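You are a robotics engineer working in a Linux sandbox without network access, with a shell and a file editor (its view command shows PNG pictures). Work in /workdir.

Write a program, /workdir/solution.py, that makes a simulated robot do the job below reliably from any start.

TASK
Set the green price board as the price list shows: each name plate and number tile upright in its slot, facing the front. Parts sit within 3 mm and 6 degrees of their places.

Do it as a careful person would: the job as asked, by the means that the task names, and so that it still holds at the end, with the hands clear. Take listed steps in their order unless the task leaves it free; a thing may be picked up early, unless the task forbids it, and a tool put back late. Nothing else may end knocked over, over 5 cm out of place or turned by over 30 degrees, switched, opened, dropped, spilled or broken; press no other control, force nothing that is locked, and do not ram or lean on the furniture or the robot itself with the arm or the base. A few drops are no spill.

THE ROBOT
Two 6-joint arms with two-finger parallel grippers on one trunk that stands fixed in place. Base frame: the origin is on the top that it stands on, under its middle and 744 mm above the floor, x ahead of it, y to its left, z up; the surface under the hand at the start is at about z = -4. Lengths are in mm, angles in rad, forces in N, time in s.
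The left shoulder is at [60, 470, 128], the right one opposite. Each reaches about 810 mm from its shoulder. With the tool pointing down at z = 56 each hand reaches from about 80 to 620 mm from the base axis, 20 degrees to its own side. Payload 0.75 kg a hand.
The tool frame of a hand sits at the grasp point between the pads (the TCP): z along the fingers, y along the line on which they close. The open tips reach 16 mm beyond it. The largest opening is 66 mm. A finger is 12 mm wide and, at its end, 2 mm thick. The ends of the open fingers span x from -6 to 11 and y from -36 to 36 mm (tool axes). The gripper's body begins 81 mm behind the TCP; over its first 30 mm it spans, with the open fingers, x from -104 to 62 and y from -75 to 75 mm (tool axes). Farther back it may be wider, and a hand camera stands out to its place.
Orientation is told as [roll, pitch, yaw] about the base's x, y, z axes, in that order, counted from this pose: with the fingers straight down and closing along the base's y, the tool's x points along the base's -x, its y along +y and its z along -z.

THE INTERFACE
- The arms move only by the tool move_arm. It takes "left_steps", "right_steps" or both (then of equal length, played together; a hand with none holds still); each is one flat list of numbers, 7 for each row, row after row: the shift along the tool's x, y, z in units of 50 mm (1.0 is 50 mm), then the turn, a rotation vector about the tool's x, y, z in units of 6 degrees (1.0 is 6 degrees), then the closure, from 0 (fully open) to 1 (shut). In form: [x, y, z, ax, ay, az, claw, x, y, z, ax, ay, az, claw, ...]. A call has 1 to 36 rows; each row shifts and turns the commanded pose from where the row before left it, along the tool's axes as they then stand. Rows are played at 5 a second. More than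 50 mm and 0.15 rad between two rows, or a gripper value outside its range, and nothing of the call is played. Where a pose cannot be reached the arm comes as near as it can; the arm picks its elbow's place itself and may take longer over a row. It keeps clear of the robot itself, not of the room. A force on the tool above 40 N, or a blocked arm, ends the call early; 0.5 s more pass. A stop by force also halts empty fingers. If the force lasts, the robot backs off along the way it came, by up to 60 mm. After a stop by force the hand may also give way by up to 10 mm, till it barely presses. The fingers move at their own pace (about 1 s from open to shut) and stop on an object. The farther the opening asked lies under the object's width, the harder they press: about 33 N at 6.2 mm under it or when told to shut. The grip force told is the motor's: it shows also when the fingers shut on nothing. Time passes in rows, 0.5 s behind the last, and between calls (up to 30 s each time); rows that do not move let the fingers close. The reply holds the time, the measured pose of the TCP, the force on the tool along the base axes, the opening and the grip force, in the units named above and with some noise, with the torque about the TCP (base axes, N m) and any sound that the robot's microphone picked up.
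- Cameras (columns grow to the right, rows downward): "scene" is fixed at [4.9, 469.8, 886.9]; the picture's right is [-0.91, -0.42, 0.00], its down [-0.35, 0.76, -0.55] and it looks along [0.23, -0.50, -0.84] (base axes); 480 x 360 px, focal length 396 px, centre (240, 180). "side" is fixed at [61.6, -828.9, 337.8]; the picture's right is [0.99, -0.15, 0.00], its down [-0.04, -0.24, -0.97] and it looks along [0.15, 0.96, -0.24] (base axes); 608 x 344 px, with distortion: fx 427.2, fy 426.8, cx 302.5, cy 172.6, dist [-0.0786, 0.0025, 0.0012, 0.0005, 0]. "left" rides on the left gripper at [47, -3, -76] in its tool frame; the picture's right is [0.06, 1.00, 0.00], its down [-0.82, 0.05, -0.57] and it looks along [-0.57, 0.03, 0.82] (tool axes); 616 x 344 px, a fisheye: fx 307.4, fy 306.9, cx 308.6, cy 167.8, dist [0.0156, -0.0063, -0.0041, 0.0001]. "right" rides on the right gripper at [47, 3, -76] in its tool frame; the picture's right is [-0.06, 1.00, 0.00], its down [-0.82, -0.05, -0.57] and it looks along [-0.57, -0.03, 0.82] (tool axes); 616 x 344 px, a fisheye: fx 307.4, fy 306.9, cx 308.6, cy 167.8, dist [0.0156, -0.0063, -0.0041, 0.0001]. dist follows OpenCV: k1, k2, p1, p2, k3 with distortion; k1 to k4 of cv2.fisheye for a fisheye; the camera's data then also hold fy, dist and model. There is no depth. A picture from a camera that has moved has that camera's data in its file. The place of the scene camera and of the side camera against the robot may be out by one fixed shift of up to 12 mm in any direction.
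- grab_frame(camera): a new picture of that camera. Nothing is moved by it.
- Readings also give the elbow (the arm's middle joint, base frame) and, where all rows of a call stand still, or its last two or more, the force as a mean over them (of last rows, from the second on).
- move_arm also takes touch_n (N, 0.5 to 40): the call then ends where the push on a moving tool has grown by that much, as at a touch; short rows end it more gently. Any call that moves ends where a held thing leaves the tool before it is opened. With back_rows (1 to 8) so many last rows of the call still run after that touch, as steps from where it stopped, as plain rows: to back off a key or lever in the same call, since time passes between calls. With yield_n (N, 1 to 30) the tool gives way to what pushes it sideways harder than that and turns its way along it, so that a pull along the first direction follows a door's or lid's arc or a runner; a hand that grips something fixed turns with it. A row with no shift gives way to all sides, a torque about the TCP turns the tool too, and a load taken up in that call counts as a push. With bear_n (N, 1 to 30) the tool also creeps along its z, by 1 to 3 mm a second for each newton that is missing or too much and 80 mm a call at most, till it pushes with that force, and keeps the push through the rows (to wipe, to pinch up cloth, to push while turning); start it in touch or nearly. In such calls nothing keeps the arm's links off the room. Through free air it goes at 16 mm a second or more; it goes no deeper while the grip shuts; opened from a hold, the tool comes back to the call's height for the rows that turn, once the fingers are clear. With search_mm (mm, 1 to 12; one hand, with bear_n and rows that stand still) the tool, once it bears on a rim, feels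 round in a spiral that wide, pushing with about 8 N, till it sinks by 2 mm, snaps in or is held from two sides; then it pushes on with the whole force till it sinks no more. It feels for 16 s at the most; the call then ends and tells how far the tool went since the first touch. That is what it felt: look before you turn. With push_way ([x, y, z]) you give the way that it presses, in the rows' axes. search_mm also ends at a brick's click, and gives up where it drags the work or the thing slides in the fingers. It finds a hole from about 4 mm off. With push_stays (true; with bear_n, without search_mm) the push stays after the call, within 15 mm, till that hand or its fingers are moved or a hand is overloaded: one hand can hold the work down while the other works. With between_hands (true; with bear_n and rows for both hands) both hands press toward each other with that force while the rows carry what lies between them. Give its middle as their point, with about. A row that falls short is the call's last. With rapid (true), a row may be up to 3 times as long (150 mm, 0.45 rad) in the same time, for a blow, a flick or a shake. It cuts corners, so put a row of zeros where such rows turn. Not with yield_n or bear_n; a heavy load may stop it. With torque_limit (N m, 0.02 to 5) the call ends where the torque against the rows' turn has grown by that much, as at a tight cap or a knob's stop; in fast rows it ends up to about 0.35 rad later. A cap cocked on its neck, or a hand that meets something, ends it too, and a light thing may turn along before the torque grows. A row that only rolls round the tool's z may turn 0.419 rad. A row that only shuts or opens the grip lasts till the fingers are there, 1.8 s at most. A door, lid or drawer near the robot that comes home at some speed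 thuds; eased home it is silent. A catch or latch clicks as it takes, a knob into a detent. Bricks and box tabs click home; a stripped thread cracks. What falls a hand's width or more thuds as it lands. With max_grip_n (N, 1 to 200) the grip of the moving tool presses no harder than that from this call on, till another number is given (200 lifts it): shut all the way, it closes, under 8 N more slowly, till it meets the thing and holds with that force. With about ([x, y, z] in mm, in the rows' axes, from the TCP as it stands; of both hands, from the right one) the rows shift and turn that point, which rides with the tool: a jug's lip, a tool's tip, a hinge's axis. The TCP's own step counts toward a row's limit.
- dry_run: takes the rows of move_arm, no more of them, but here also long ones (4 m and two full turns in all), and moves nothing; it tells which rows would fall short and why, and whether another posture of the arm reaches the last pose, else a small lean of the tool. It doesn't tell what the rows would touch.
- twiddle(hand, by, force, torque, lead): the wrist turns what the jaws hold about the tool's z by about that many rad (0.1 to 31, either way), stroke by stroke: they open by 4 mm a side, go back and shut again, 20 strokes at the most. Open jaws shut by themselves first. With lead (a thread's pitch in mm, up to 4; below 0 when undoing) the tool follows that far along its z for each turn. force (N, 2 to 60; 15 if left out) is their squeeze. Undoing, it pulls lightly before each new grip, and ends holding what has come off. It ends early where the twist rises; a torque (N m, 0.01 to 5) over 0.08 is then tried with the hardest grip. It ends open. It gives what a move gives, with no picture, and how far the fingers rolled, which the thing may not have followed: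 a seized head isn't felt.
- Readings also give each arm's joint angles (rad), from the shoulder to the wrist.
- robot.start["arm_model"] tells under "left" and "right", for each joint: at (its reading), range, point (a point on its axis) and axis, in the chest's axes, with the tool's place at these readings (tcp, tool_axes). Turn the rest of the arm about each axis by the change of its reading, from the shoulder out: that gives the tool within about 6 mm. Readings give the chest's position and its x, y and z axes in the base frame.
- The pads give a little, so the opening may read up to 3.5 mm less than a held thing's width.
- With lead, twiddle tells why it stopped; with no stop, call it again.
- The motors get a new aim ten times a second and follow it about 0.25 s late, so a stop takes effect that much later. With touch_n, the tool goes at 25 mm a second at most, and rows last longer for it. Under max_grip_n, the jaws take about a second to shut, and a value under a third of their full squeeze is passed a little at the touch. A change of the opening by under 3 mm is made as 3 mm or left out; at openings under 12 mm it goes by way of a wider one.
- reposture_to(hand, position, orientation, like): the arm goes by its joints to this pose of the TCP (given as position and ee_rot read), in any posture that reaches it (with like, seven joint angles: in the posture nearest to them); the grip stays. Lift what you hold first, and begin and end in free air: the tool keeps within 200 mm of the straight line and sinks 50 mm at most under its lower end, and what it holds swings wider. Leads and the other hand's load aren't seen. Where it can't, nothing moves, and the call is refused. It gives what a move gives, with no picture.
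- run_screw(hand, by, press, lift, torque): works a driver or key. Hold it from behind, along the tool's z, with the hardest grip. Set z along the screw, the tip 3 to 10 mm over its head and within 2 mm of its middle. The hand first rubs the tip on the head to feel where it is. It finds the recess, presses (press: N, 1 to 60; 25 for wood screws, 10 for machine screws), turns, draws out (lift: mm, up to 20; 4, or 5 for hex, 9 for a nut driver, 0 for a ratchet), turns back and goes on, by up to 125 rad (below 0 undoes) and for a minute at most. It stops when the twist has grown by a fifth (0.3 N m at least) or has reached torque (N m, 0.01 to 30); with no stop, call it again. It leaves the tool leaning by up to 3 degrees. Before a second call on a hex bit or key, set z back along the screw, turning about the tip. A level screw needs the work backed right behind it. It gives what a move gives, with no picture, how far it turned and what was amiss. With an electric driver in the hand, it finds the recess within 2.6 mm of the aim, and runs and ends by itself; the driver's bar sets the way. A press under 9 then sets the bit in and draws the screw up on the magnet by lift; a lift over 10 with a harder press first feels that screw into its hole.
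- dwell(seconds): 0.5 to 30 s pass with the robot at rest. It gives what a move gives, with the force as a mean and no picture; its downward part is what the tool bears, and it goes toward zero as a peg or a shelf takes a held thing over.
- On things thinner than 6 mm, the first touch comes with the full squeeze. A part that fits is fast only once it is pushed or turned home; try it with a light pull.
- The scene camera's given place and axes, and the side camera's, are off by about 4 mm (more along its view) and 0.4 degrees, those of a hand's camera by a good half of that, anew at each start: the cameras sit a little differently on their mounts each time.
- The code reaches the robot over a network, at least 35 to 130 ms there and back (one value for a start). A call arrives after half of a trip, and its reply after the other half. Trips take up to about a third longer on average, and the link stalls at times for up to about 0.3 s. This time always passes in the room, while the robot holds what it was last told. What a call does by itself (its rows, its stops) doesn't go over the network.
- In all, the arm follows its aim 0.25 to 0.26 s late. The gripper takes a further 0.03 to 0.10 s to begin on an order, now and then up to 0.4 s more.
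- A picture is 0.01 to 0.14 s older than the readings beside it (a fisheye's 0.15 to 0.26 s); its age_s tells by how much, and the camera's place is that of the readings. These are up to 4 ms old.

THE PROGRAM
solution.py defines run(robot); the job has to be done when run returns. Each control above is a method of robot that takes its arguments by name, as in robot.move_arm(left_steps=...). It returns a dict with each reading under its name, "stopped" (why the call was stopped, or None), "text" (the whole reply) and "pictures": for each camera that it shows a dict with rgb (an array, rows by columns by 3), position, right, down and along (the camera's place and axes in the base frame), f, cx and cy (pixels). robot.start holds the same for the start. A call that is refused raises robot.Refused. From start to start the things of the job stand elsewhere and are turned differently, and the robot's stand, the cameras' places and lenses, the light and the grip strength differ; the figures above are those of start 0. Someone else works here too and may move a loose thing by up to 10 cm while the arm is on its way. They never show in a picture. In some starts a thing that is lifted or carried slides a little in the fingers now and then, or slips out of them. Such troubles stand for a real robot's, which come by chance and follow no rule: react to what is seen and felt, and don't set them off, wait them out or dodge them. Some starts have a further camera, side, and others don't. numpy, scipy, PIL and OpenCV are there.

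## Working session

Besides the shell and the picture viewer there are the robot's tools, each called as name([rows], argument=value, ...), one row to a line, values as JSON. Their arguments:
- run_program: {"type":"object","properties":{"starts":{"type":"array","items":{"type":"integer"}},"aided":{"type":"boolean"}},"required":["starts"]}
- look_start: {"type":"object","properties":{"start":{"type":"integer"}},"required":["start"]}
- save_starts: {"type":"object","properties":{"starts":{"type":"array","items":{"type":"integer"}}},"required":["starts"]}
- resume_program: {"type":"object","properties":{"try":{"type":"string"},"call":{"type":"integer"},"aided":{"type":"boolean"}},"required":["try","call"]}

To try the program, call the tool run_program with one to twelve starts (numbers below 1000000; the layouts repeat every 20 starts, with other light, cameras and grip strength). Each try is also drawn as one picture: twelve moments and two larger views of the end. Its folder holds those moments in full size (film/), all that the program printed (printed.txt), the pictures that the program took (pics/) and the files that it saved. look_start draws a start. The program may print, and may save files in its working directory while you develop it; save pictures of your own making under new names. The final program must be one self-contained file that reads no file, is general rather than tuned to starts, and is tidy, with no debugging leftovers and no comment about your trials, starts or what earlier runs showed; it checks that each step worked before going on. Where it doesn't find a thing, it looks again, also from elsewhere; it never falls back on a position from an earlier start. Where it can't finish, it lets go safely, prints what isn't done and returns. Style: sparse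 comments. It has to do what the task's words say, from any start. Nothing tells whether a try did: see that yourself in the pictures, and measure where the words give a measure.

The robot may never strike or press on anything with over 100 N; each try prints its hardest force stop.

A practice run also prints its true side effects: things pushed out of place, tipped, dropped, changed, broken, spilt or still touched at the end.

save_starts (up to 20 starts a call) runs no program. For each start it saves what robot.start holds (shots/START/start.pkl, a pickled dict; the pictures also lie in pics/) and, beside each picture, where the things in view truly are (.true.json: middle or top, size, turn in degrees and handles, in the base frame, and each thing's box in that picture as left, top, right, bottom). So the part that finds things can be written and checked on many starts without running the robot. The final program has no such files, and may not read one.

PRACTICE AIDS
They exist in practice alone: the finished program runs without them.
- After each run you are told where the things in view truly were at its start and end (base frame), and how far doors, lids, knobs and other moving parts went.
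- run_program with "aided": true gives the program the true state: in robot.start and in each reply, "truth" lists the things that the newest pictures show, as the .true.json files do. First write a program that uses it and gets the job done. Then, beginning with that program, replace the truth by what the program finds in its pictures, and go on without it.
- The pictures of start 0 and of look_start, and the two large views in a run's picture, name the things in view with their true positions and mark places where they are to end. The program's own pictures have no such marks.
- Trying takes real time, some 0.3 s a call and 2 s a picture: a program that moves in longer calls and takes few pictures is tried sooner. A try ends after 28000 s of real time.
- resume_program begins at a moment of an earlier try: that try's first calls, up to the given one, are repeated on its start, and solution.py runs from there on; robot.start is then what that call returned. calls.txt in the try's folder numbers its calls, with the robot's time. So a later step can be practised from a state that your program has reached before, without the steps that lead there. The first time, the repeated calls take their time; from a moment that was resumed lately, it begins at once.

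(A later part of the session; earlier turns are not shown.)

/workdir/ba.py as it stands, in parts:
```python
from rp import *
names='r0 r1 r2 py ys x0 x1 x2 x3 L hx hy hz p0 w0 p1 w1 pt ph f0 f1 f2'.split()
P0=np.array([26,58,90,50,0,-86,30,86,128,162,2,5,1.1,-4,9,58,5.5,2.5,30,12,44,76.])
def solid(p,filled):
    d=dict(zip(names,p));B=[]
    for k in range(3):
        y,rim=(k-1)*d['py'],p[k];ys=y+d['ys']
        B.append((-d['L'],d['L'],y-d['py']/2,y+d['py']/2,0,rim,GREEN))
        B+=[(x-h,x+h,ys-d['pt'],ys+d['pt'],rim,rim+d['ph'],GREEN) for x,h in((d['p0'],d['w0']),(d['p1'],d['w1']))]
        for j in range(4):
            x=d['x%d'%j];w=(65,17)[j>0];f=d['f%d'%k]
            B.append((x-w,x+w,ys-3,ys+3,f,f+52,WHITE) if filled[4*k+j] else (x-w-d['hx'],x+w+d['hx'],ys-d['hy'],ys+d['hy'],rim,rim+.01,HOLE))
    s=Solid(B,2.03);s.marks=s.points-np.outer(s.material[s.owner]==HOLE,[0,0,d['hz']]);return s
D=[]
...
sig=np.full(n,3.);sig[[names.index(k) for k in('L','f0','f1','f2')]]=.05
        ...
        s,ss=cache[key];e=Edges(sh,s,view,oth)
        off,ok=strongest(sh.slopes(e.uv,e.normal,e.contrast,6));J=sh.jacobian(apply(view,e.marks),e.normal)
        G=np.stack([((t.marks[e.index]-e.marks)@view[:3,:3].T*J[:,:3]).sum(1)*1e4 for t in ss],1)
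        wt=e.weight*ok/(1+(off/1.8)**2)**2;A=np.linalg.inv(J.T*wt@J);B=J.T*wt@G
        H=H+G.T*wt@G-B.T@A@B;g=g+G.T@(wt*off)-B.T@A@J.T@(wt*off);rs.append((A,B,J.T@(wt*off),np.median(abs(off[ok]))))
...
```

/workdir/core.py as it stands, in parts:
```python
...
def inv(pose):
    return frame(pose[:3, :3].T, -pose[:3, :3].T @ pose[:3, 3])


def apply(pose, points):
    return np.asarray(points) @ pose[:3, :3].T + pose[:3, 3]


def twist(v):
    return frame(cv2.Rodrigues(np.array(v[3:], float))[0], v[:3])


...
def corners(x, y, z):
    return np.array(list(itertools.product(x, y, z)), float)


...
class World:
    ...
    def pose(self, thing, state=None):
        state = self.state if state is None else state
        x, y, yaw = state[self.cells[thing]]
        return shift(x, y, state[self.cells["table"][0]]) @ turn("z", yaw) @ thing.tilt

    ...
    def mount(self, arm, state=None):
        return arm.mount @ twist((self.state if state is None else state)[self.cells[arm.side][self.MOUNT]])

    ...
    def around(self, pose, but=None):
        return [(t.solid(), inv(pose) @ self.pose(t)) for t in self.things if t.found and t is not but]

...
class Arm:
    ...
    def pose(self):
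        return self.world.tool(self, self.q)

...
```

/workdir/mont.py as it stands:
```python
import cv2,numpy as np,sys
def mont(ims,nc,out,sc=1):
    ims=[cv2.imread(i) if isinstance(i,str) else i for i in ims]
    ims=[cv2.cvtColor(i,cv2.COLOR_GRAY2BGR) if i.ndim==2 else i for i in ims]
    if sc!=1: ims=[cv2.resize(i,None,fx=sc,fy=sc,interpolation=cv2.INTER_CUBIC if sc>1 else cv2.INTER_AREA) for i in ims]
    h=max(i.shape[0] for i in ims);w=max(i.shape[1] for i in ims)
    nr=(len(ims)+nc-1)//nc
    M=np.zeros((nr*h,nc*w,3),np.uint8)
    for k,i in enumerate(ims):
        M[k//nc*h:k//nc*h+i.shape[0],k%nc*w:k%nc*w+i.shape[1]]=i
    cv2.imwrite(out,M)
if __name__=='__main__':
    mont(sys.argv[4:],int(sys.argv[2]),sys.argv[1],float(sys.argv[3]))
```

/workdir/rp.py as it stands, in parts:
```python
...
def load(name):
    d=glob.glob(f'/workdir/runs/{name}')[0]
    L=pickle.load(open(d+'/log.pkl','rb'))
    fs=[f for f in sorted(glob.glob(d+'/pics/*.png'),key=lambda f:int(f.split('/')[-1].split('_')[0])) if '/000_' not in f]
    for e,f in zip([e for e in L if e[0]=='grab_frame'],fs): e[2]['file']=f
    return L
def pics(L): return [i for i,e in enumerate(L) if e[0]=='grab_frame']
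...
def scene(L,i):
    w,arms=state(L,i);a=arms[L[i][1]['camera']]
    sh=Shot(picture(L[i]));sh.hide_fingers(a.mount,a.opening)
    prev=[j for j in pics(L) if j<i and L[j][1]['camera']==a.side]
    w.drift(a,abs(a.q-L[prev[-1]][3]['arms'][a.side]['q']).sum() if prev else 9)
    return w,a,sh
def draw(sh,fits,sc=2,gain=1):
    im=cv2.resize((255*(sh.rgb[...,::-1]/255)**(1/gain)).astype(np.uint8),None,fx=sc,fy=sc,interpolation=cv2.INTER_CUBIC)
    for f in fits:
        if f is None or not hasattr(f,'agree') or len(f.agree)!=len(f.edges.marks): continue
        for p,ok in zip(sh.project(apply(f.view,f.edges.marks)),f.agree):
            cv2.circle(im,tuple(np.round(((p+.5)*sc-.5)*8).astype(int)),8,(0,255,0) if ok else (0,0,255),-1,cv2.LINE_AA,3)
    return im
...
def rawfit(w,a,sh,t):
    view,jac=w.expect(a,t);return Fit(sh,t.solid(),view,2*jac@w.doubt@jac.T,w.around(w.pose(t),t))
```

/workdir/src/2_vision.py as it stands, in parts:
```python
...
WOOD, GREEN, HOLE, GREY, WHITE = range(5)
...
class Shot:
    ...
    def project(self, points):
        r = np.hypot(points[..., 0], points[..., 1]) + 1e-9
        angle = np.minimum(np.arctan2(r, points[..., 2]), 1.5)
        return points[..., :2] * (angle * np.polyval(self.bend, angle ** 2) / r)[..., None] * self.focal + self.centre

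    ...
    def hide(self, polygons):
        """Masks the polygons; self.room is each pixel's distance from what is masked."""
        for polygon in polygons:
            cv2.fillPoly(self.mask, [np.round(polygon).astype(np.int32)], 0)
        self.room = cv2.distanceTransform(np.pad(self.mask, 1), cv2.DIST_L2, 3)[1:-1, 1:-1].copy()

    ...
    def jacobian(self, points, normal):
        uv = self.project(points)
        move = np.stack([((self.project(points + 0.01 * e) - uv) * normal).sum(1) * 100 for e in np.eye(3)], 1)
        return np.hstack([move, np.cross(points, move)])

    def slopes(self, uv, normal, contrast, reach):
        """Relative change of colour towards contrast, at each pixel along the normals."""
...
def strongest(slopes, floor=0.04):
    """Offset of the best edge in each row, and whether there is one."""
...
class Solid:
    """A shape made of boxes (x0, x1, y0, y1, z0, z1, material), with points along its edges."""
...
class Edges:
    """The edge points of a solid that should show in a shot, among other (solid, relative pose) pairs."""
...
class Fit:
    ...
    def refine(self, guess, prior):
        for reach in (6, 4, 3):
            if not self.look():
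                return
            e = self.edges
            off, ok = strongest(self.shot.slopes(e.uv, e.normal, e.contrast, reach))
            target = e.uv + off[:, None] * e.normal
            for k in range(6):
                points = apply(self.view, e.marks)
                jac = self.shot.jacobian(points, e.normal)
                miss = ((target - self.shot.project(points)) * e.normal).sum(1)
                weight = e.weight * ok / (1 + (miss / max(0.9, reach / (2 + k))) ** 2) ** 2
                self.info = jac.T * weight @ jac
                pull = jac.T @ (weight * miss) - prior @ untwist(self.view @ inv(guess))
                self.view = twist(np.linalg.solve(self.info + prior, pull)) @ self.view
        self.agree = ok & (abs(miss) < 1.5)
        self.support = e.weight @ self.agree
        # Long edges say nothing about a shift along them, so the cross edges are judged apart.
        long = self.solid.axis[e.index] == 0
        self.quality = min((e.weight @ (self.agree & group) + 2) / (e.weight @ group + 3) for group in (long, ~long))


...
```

```bash
cd /workdir && python3 - <<'E'
s=open('ba.py').read()
s=s.replace("f0 f1 f2'.split()","f0 f1 f2 e0 e1 e2 e3 hz0 bias foc cu cv'.split()").replace("44,76.])","44,76.,-75,-25,25,75,0,0,0,0,0])")
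s=s.replace("y-d['py']/2,y+d['py']/2,0,rim","d['e%d'%k],d['e%d'%(k+1)],0,rim")
s=s.replace("        wt=e.weight*ok/","""        G[:,-4]=np.sign(e.contrast.sum(1))*(abs(e.contrast.sum(1))>.1);G[:,-3]=((e.uv-sh.centre)*e.normal).sum(1)/100;G[:,-2:]=e.normal;off=off-G[:,-4:]@p[-4:]
        wt=e.weight*ok/""")
s=s.replace("[0,0,d['hz']]);return s","[0,0,d['hz']])-np.outer((s.material[s.owner]==HOLE)&(s.points[:,1]<-25),[0,0,d['hz0']]);return s").replace("range(4):\n    H=","range(6):\n    H=")
s+='''
ims=[]
for sh,view,fl,oth in D[::max(1,len(D)//6)][:6]:
    e=Edges(sh,solid(p,fl),view,oth);off,ok=strongest(sh.slopes(e.uv,e.normal,e.contrast,6));im=draw(sh,[],3,1.6)
    off=off-np.sign(e.contrast.sum(1))*p[-4]-((e.uv-sh.centre)*e.normal).sum(1)/100*p[-3]-e.normal@p[-2:]
    for u,nn,o,k in zip(e.uv,e.normal,off,ok):
        a=(u+.5)*3-.5;cv2.line(im,tuple(a.astype(int)),tuple((a+nn*o*15*k).astype(int)),(0,255,255) if k else (0,0,255),1 if k else 2)
    ims.append(im)
for k,im in enumerate(ims): cv2.imwrite(f'v/ba{k}.png',im)
'''
open('ba.py','w').write(s)
E
python3 ba.py 007_start0 | tail -2
```

```text
0.279 r0=24.10 r1=57.78 r2=89.92 py=49.78 ys=-0.23 x0=-85.63 x1=30.16 x2=86.52 x3=128.48 L=162.04 hx=1.22 hy=4.48 hz=0.37 p0=-4.15 w0=8.86 p1=58.33 w1=5.30 pt=2.34 ph=30.06 f0=11.94 f1=43.99 f2=76.00 e0=-74.34 e1=-24.92 e2=24.58 e3=74.91 hz0=-0.22 bias=0.06 foc=0.60 cu=1.09 cv=3.76
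0.28 r0=24.24 r1=57.92 r2=90.04 py=49.77 ys=-0.23 x0=-85.49 x1=30.19 x2=86.63 x3=128.53 L=162.04 hx=1.14 hy=4.43 hz=0.33 p0=-4.14 w0=8.85 p1=58.31 w1=5.30 pt=2.34 ph=30.03 f0=11.95 f1=44.00 f2=76.00 e0=-74.30 e1=-24.91 e2=24.57 e3=74.87 hz0=-0.22 bias=0.08 foc=0.58 cu=1.27 cv=3.75
```

```bash
cd /workdir && python3 mont.py v/m.png 1 1 v/ba1.png v/ba2.png
```

```text
(no output)
```

View /workdir/v/m.png

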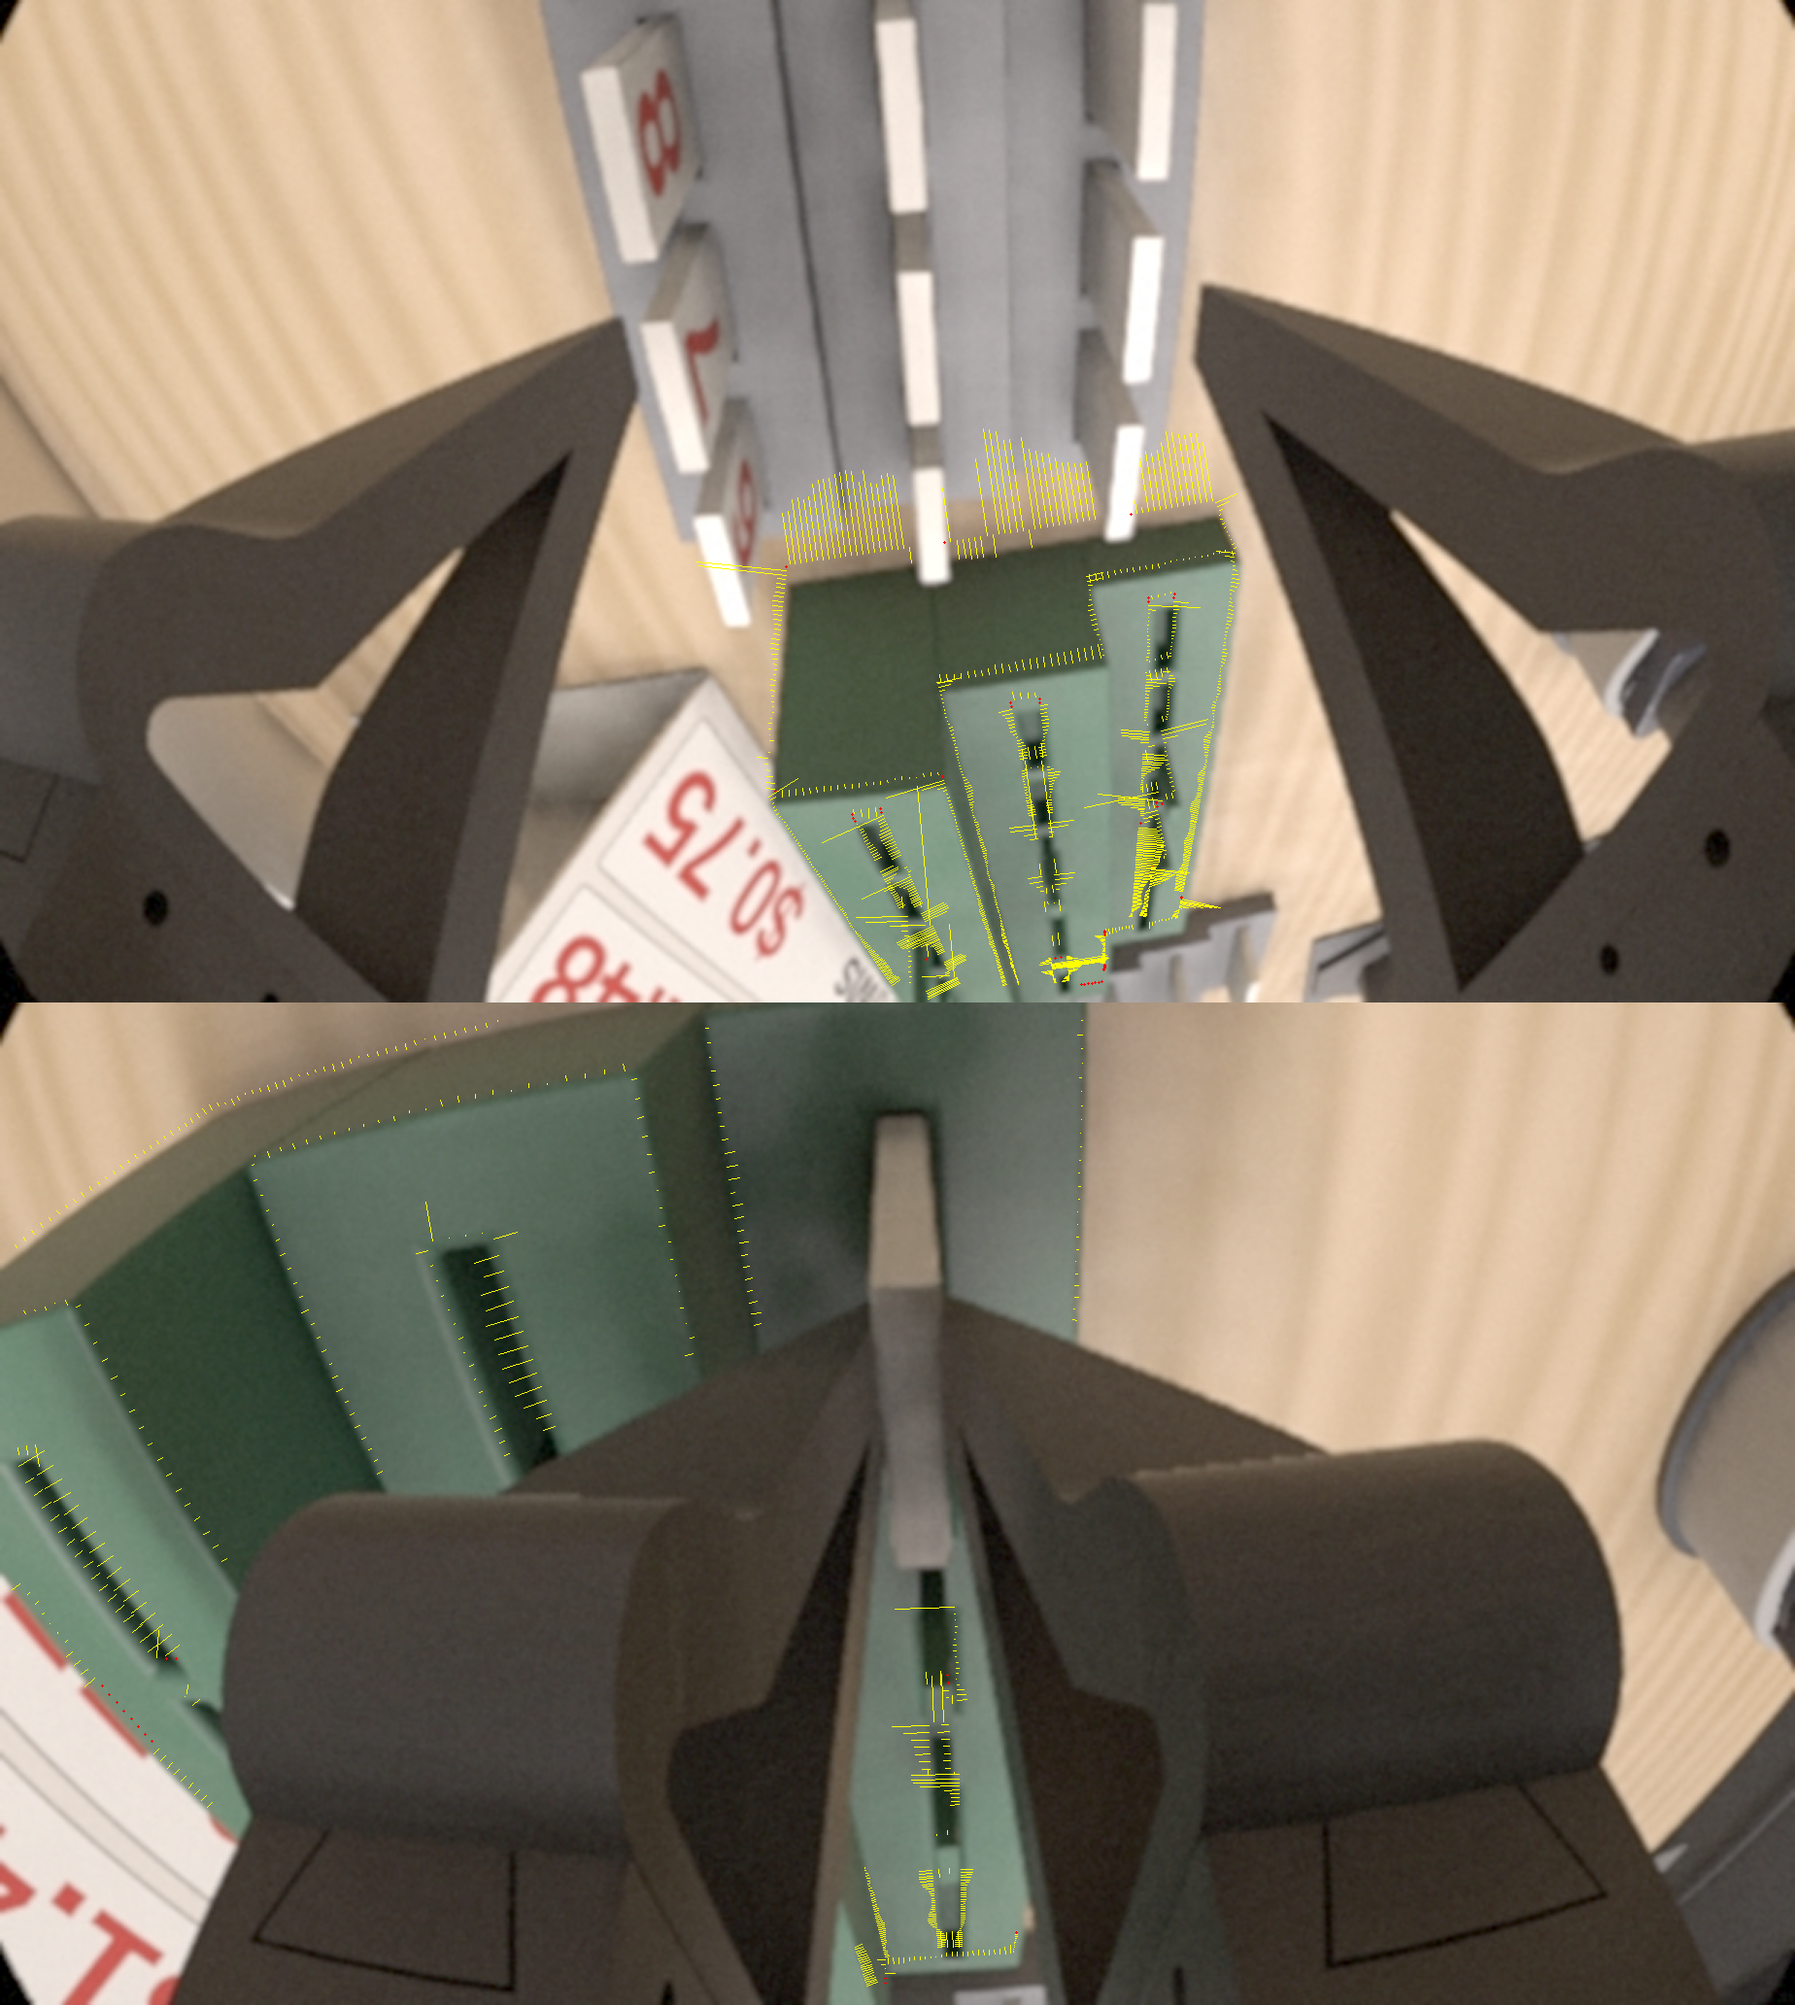

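```bash
cd /workdir && python3 - <<'E'
s=open('ba.py').read()
s=s.replace("162,2,5,1.1,","162,.6,3.6,1.5,")
s=s.replace("=.05\n","=.05;sig[-3:]=1e-4\n").replace("e.contrast,6));J","e.contrast,6 if it<3 else 4));J").replace("(off/1.8)","(off/(1.8 if it<3 else 1.2))")
open('ba.py','w').write(s)
E
python3 ba.py 007_start0 | tail -2;python3 mont.py v/m.png 1 1 v/ba4.png v/ba2.png
```

```text
0.263 r0=23.71 r1=57.26 r2=89.02 py=49.84 ys=-0.07 x0=-85.08 x1=30.64 x2=87.01 x3=128.62 L=162.04 hx=0.90 hy=4.04 hz=0.26 p0=-3.85 w0=8.81 p1=58.50 w1=5.29 pt=2.28 ph=29.90 f0=11.95 f1=43.99 f2=76.00 e0=-74.31 e1=-24.99 e2=24.50 e3=74.87 hz0=-0.15 bias=0.22 foc=0.00 cu=0.00 cv=0.00
0.26 r0=23.71 r1=57.27 r2=89.03 py=49.84 ys=-0.08 x0=-85.05 x1=30.63 x2=87.02 x3=128.62 L=162.04 hx=0.91 hy=4.04 hz=0.26 p0=-3.85 w0=8.81 p1=58.50 w1=5.30 pt=2.28 ph=29.89 f0=11.95 f1=43.99 f2=76.00 e0=-74.30 e1=-24.98 e2=24.49 e3=74.86 hz0=-0.12 bias=0.22 foc=0.00 cu=0.00 cv=0.00
```

View /workdir/v/m.png

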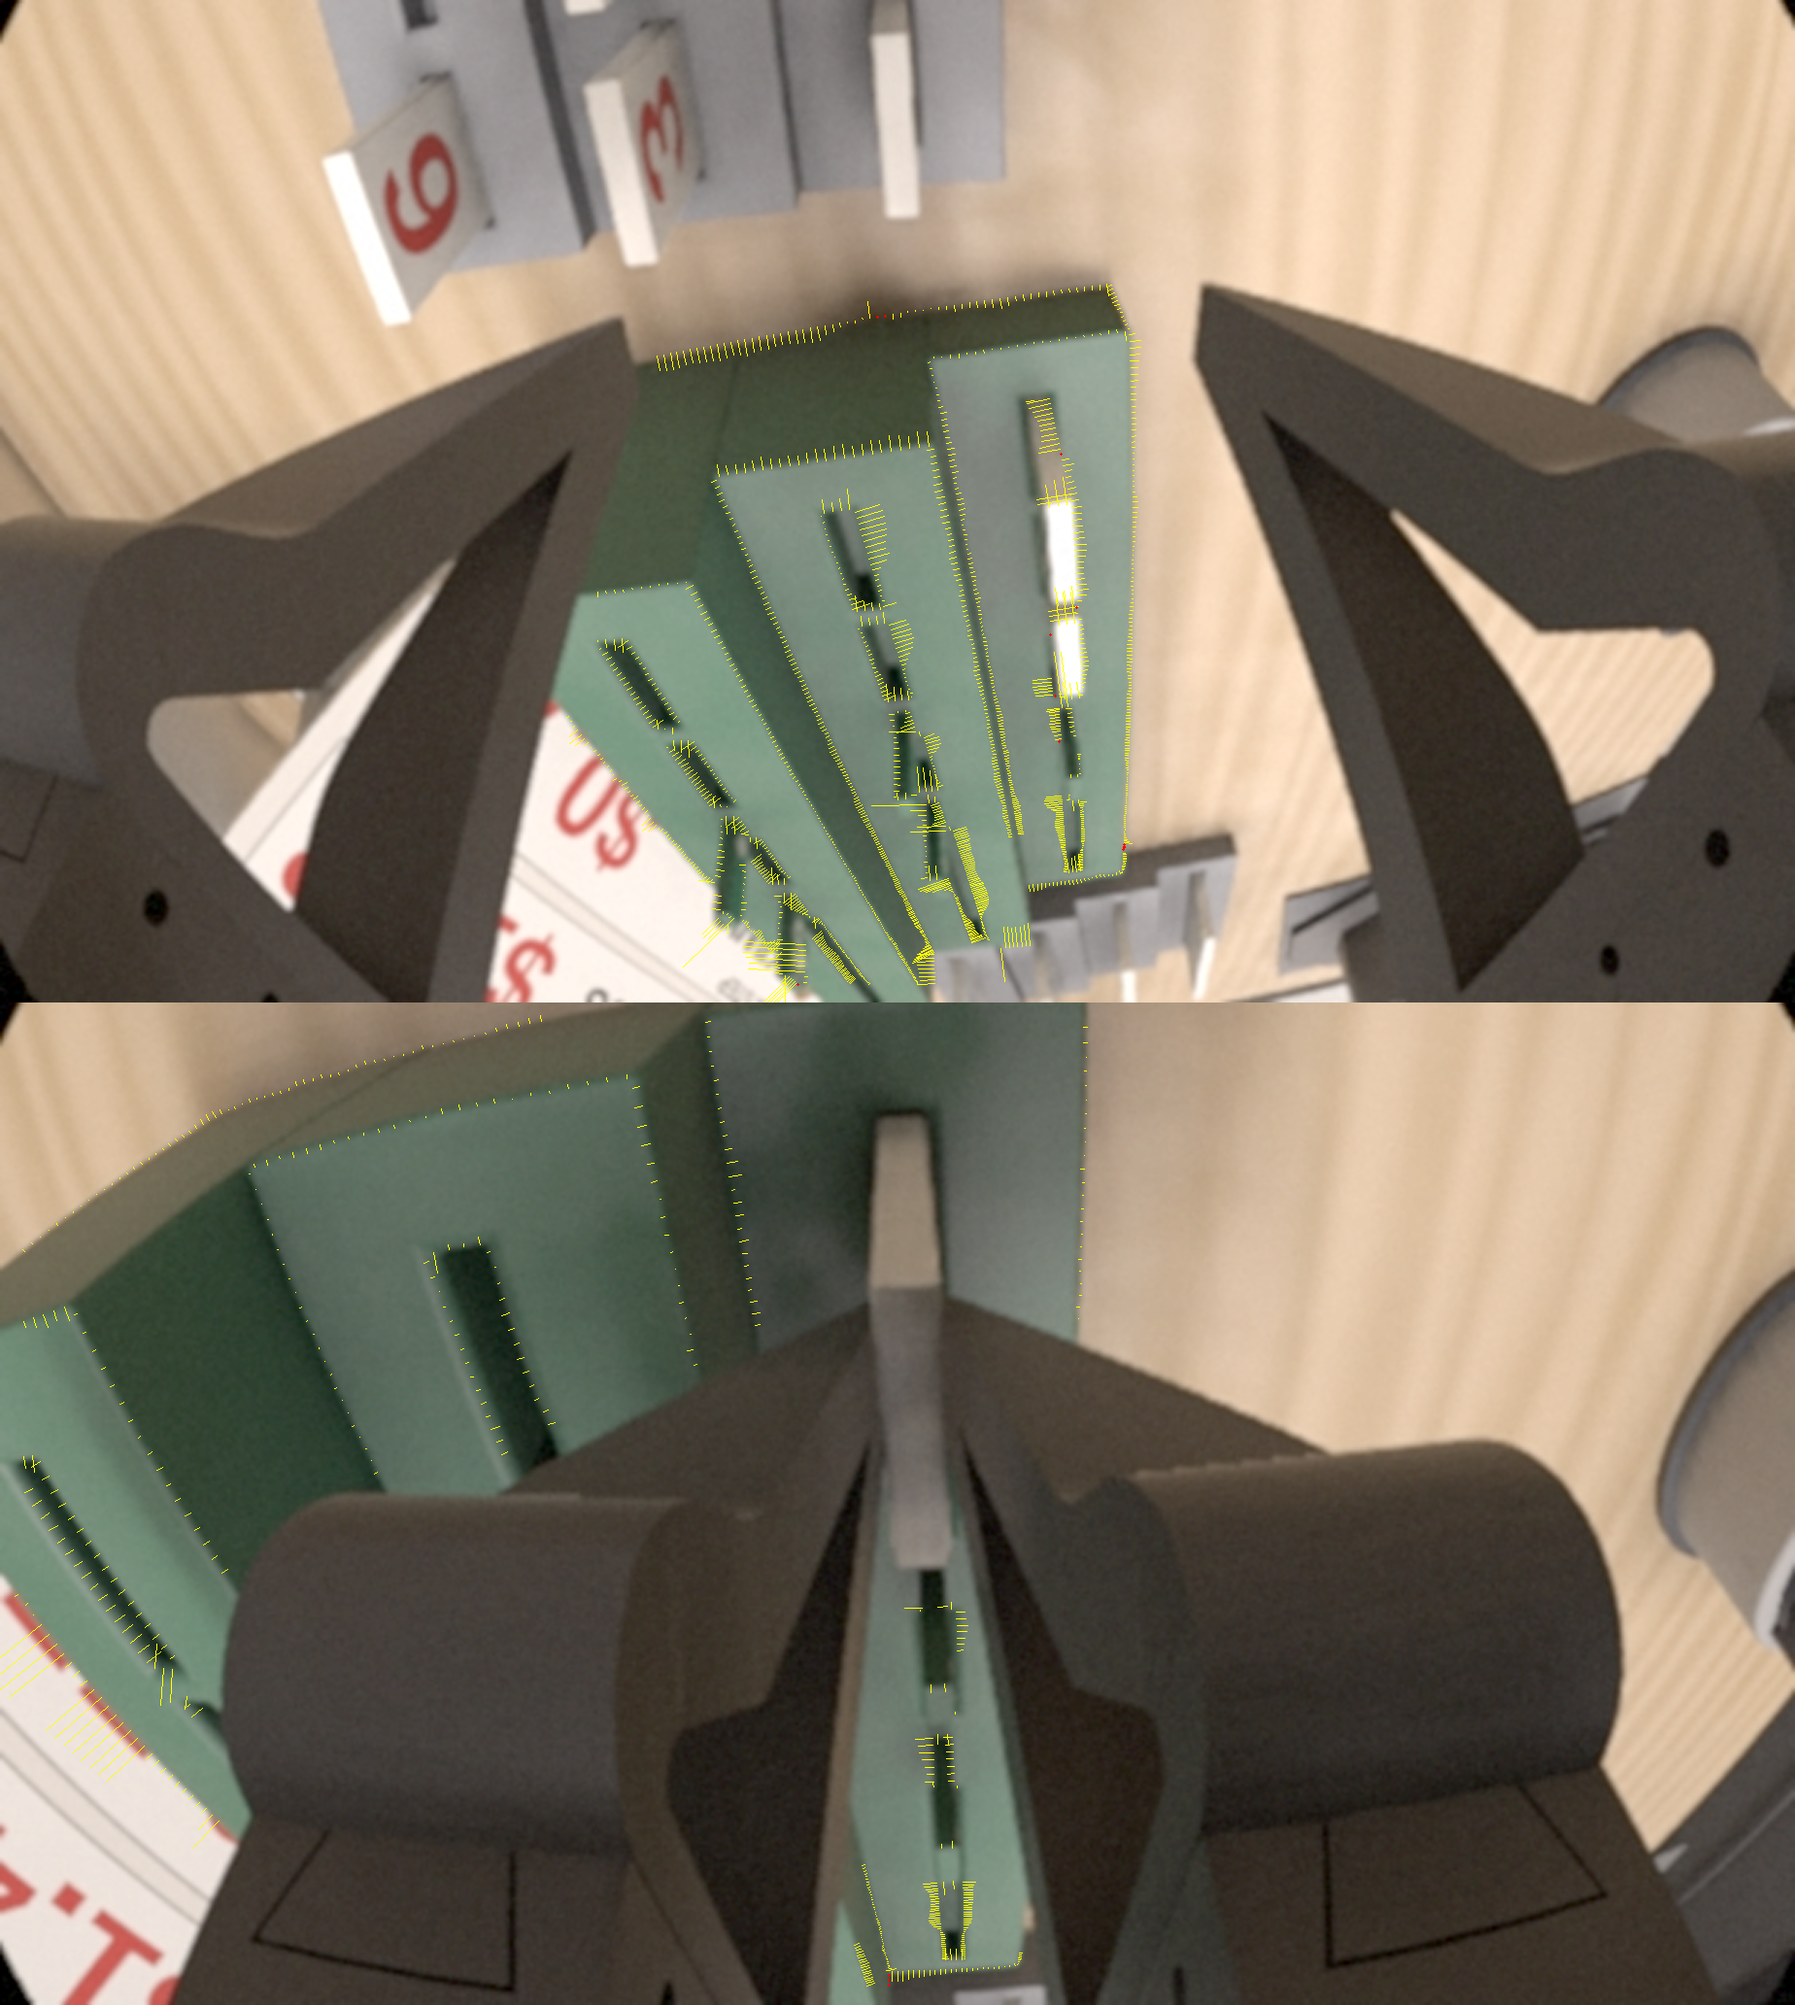

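```bash
cd /workdir && cat > ba.py <<'E'
from rp import *
what=sys.argv[1];fix=dict((a.split('=')[0],float(a.split('=')[1])) for a in sys.argv[2].split(',') if a)
if what=='board':
    d0=dict(r0=24,r1=56,r2=88,y0=-50,y1=0,y2=50,x0=-86,x1=30,x2=86,x3=128,L=162,hx=.9,hy=4,hz=.5,p0=-4,w0=9,p1=58,w1=5.5,pt=2.5,ph=32,f0=12,f1=44,f2=76,e0=-75,e1=-25,e2=25,e3=75)
    def solid(d,filled):
        B=[]
        for k in range(3):
            ys,rim=d['y%d'%k],d['r%d'%k]
            B.append((-d['L'],d['L'],d['e%d'%k],d['e%d'%(k+1)],0,rim,GREEN))
            B+=[(x-h,x+h,ys-d['pt'],ys+d['pt'],rim,rim+d['ph'],GREEN) for x,h in((d['p0'],d['w0']),(d['p1'],d['w1']))]
            for j in range(4):
                x=d['x%d'%j];w=(65,17)[j>0];f=d['f%d'%k]
                B.append((x-w,x+w,ys-3,ys+3,f,f+52,WHITE) if filled[4*k+j] else (x-w-d['hx'],x+w+d['hx'],ys-d['hy'],ys+d['hy'],rim,rim+.01,HOLE))
        s=Solid(B,2.03);s.marks=s.points-np.outer(s.material[s.owner]==HOLE,[0,0,d['hz']]);return s
else:
    nr,nc,w=(3,4,17) if what=='tiles' else (4,1,65)
    d0=dict(r0=18,dr=10,f0=7,df=10,px=46,py=46,L=97 if nc>1 else 78,D=23,w=w,t=3,hx=.9,hy=4,hz=.5)
    def solid(d,filled):
        B=[];w=d['w']
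        for k in range(nr):
            ys,rim,f=(k-(nr-1)/2)*d['py'],d['r0']+k*d['dr'],d['f0']+k*d['df']
            B.append((-d['L'],d['L'],ys-d['D'],ys+d['D'],0,rim,GREY))
            for j in range(nc):
                x=(j-(nc-1)/2)*d['px']
                B.append((x-w,x+w,ys-d['t'],ys+d['t'],f,f+52,WHITE) if filled[nc*k+j] else (x-w-d['hx'],x+w+d['hx'],ys-d['hy'],ys+d['hy'],rim,rim+.01,HOLE))
        s=Solid(B,2.03);s.marks=s.points-np.outer(s.material[s.owner]==HOLE,[0,0,d['hz']]);return s
d0.update(bias=0,foc=0,k1=0,cu=0,cv=0);d0.update(fix);names=list(d0);P0=np.array(list(d0.values()),float)
D=[]
for name in sys.argv[3:]:
    L=load(name)
    for i in pics(L)[5::len(sys.argv)-3]:
        w_,a,sh=scene(L,i);t=getattr(w_,what)
        if not t.found: continue
        if a.part:
            o=corners(np.linspace(-a.part.width/2-3,a.part.width/2+3,6),[-4,4],[0,52]);sh.hide([cv2.convexHull(sh.project(apply(inv(w_.mount(a))@a.hold,o)).astype(np.float32))[:,0]])
        f=rawfit(w_,a,sh,t);sh.o=sh.focal.copy(),sh.centre.copy(),sh.bend.copy()
        if f.quality>.65 and f.support>150: D.append([sh,f.view,L[i][3]['filled'][t.name],w_.around(w_.pose(t),t)])
print(len(D));p=P0.copy();n=len(p);S=lambda p,fl:solid(dict(zip(names,p)),fl)
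sig=np.array([1e-4 if k in fix else 2. for k in names])
for it in range(6):
    H=np.diag(1/sig**2);g=H@(P0-p);rs=[];cache={}
    for d in D:
        sh,view,fl,oth=d;key=tuple(fl)
        sh.focal=sh.o[0]*(1+p[-4]/100);sh.centre=sh.o[1]+p[-2:];sh.bend=sh.o[2]+[0,0,0,p[-3]/100,0]
        if key not in cache: cache[key]=S(p,fl),[S(p+1e-4*e,fl) for e in np.eye(n)]
        s,ss=cache[key];e=Edges(sh,s,view,oth)
        off,ok=strongest(sh.slopes(e.uv,e.normal,e.contrast,6 if it<3 else 4));J=sh.jacobian(apply(view,e.marks),e.normal)
        G=np.stack([((t.marks[e.index]-e.marks)@view[:3,:3].T*J[:,:3]).sum(1)*1e4 for t in ss],1)
        G[:,-5]=np.sign(e.contrast.sum(1))*(abs(e.contrast.sum(1))>.1);G[:,-4]=((e.uv-sh.centre)*e.normal).sum(1)/100;G[:,-3]=G[:,-4]*(((e.uv-sh.centre)/sh.focal)**2).sum(1);G[:,-2:]=e.normal;off=off-G[:,-5]*p[-5]
        wt=e.weight*ok/(1+(off/(2 if it<3 else 1.2))**2)**2;A=np.linalg.inv(J.T*wt@J);B=J.T*wt@G
        H=H+G.T*wt@G-B.T@A@B;g=g+G.T@(wt*off)-B.T@A@J.T@(wt*off);rs.append((A,B,J.T@(wt*off),np.median(abs(off[ok])),(e,off,ok)))
    dp=np.linalg.solve(H,g);p=p+dp
    for d,(A,B,b,*_) in zip(D,rs): d[1]=twist(A@(b-B@dp))@d[1]
print(np.mean([r[3] for r in rs]).round(3),' '.join(f'{a}={b:.2f}' for a,b in zip(names,p) if a not in fix))
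for k,(d,r) in enumerate(list(zip(D,rs))[::max(1,len(D)//8)][:8]):
    e,off,ok=r[4];im=draw(d[0],[],3,1.6)
    for u,nn,o,kk in zip(e.uv,e.normal,off,ok):
        a=(u+.5)*3-.5;cv2.line(im,tuple(np.round(a).astype(int)),tuple(np.round(a+nn*o*15*kk).astype(int)),(0,255,255) if kk else (0,0,255),1 if kk else 2)
    cv2.imwrite(f'v/ba{k}.png',im)
E
(python3 ba.py tiles px=46,f0=7 007_start0; python3 ba.py tiles px=46,f0=7,foc=0,k1=0,cu=0,cv=0 007_start0) > o1.txt & (python3 ba.py board L=162,y1=0 007_start0;  python3 ba.py board L=162,y1=0,foc=0,k1=0,cu=0,cv=0 007_start0); wait; cat o1.txt
```

```text
31
0.246 r0=22.30 r1=55.83 r2=87.70 y0=-49.85 y2=49.97 x0=-85.44 x1=30.28 x2=86.86 x3=128.38 hx=1.01 hy=4.13 hz=0.24 p0=-4.11 w0=8.81 p1=58.33 w1=5.31 pt=2.27 ph=29.98 f0=9.60 f1=41.68 f2=76.00 e0=-74.07 e1=-24.83 e2=24.71 e3=74.97 bias=0.21 foc=0.68 k1=-0.17 cu=0.91 cv=3.13
31
0.264 r0=22.59 r1=56.04 r2=87.74 y0=-49.72 y2=49.84 x0=-85.13 x1=30.63 x2=87.05 x3=128.46 hx=0.95 hy=4.10 hz=0.26 p0=-3.79 w0=8.85 p1=58.56 w1=5.29 pt=2.26 ph=29.78 f0=9.73 f1=41.56 f2=76.00 e0=-73.96 e1=-24.77 e2=24.61 e3=74.81 bias=0.22
13
0.152 r0=18.02 dr=10.26 df=10.04 py=46.06 L=96.55 D=22.56 w=16.82 t=2.87 hx=1.27 hy=4.10 hz=1.03 bias=-0.02 foc=0.15 k1=0.03 cu=0.22 cv=0.88
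13
0.154 r0=18.04 dr=10.28 df=10.04 py=46.07 L=96.57 D=22.57 w=16.83 t=2.87 hx=1.26 hy=4.10 hz=1.05 bias=-0.02
```

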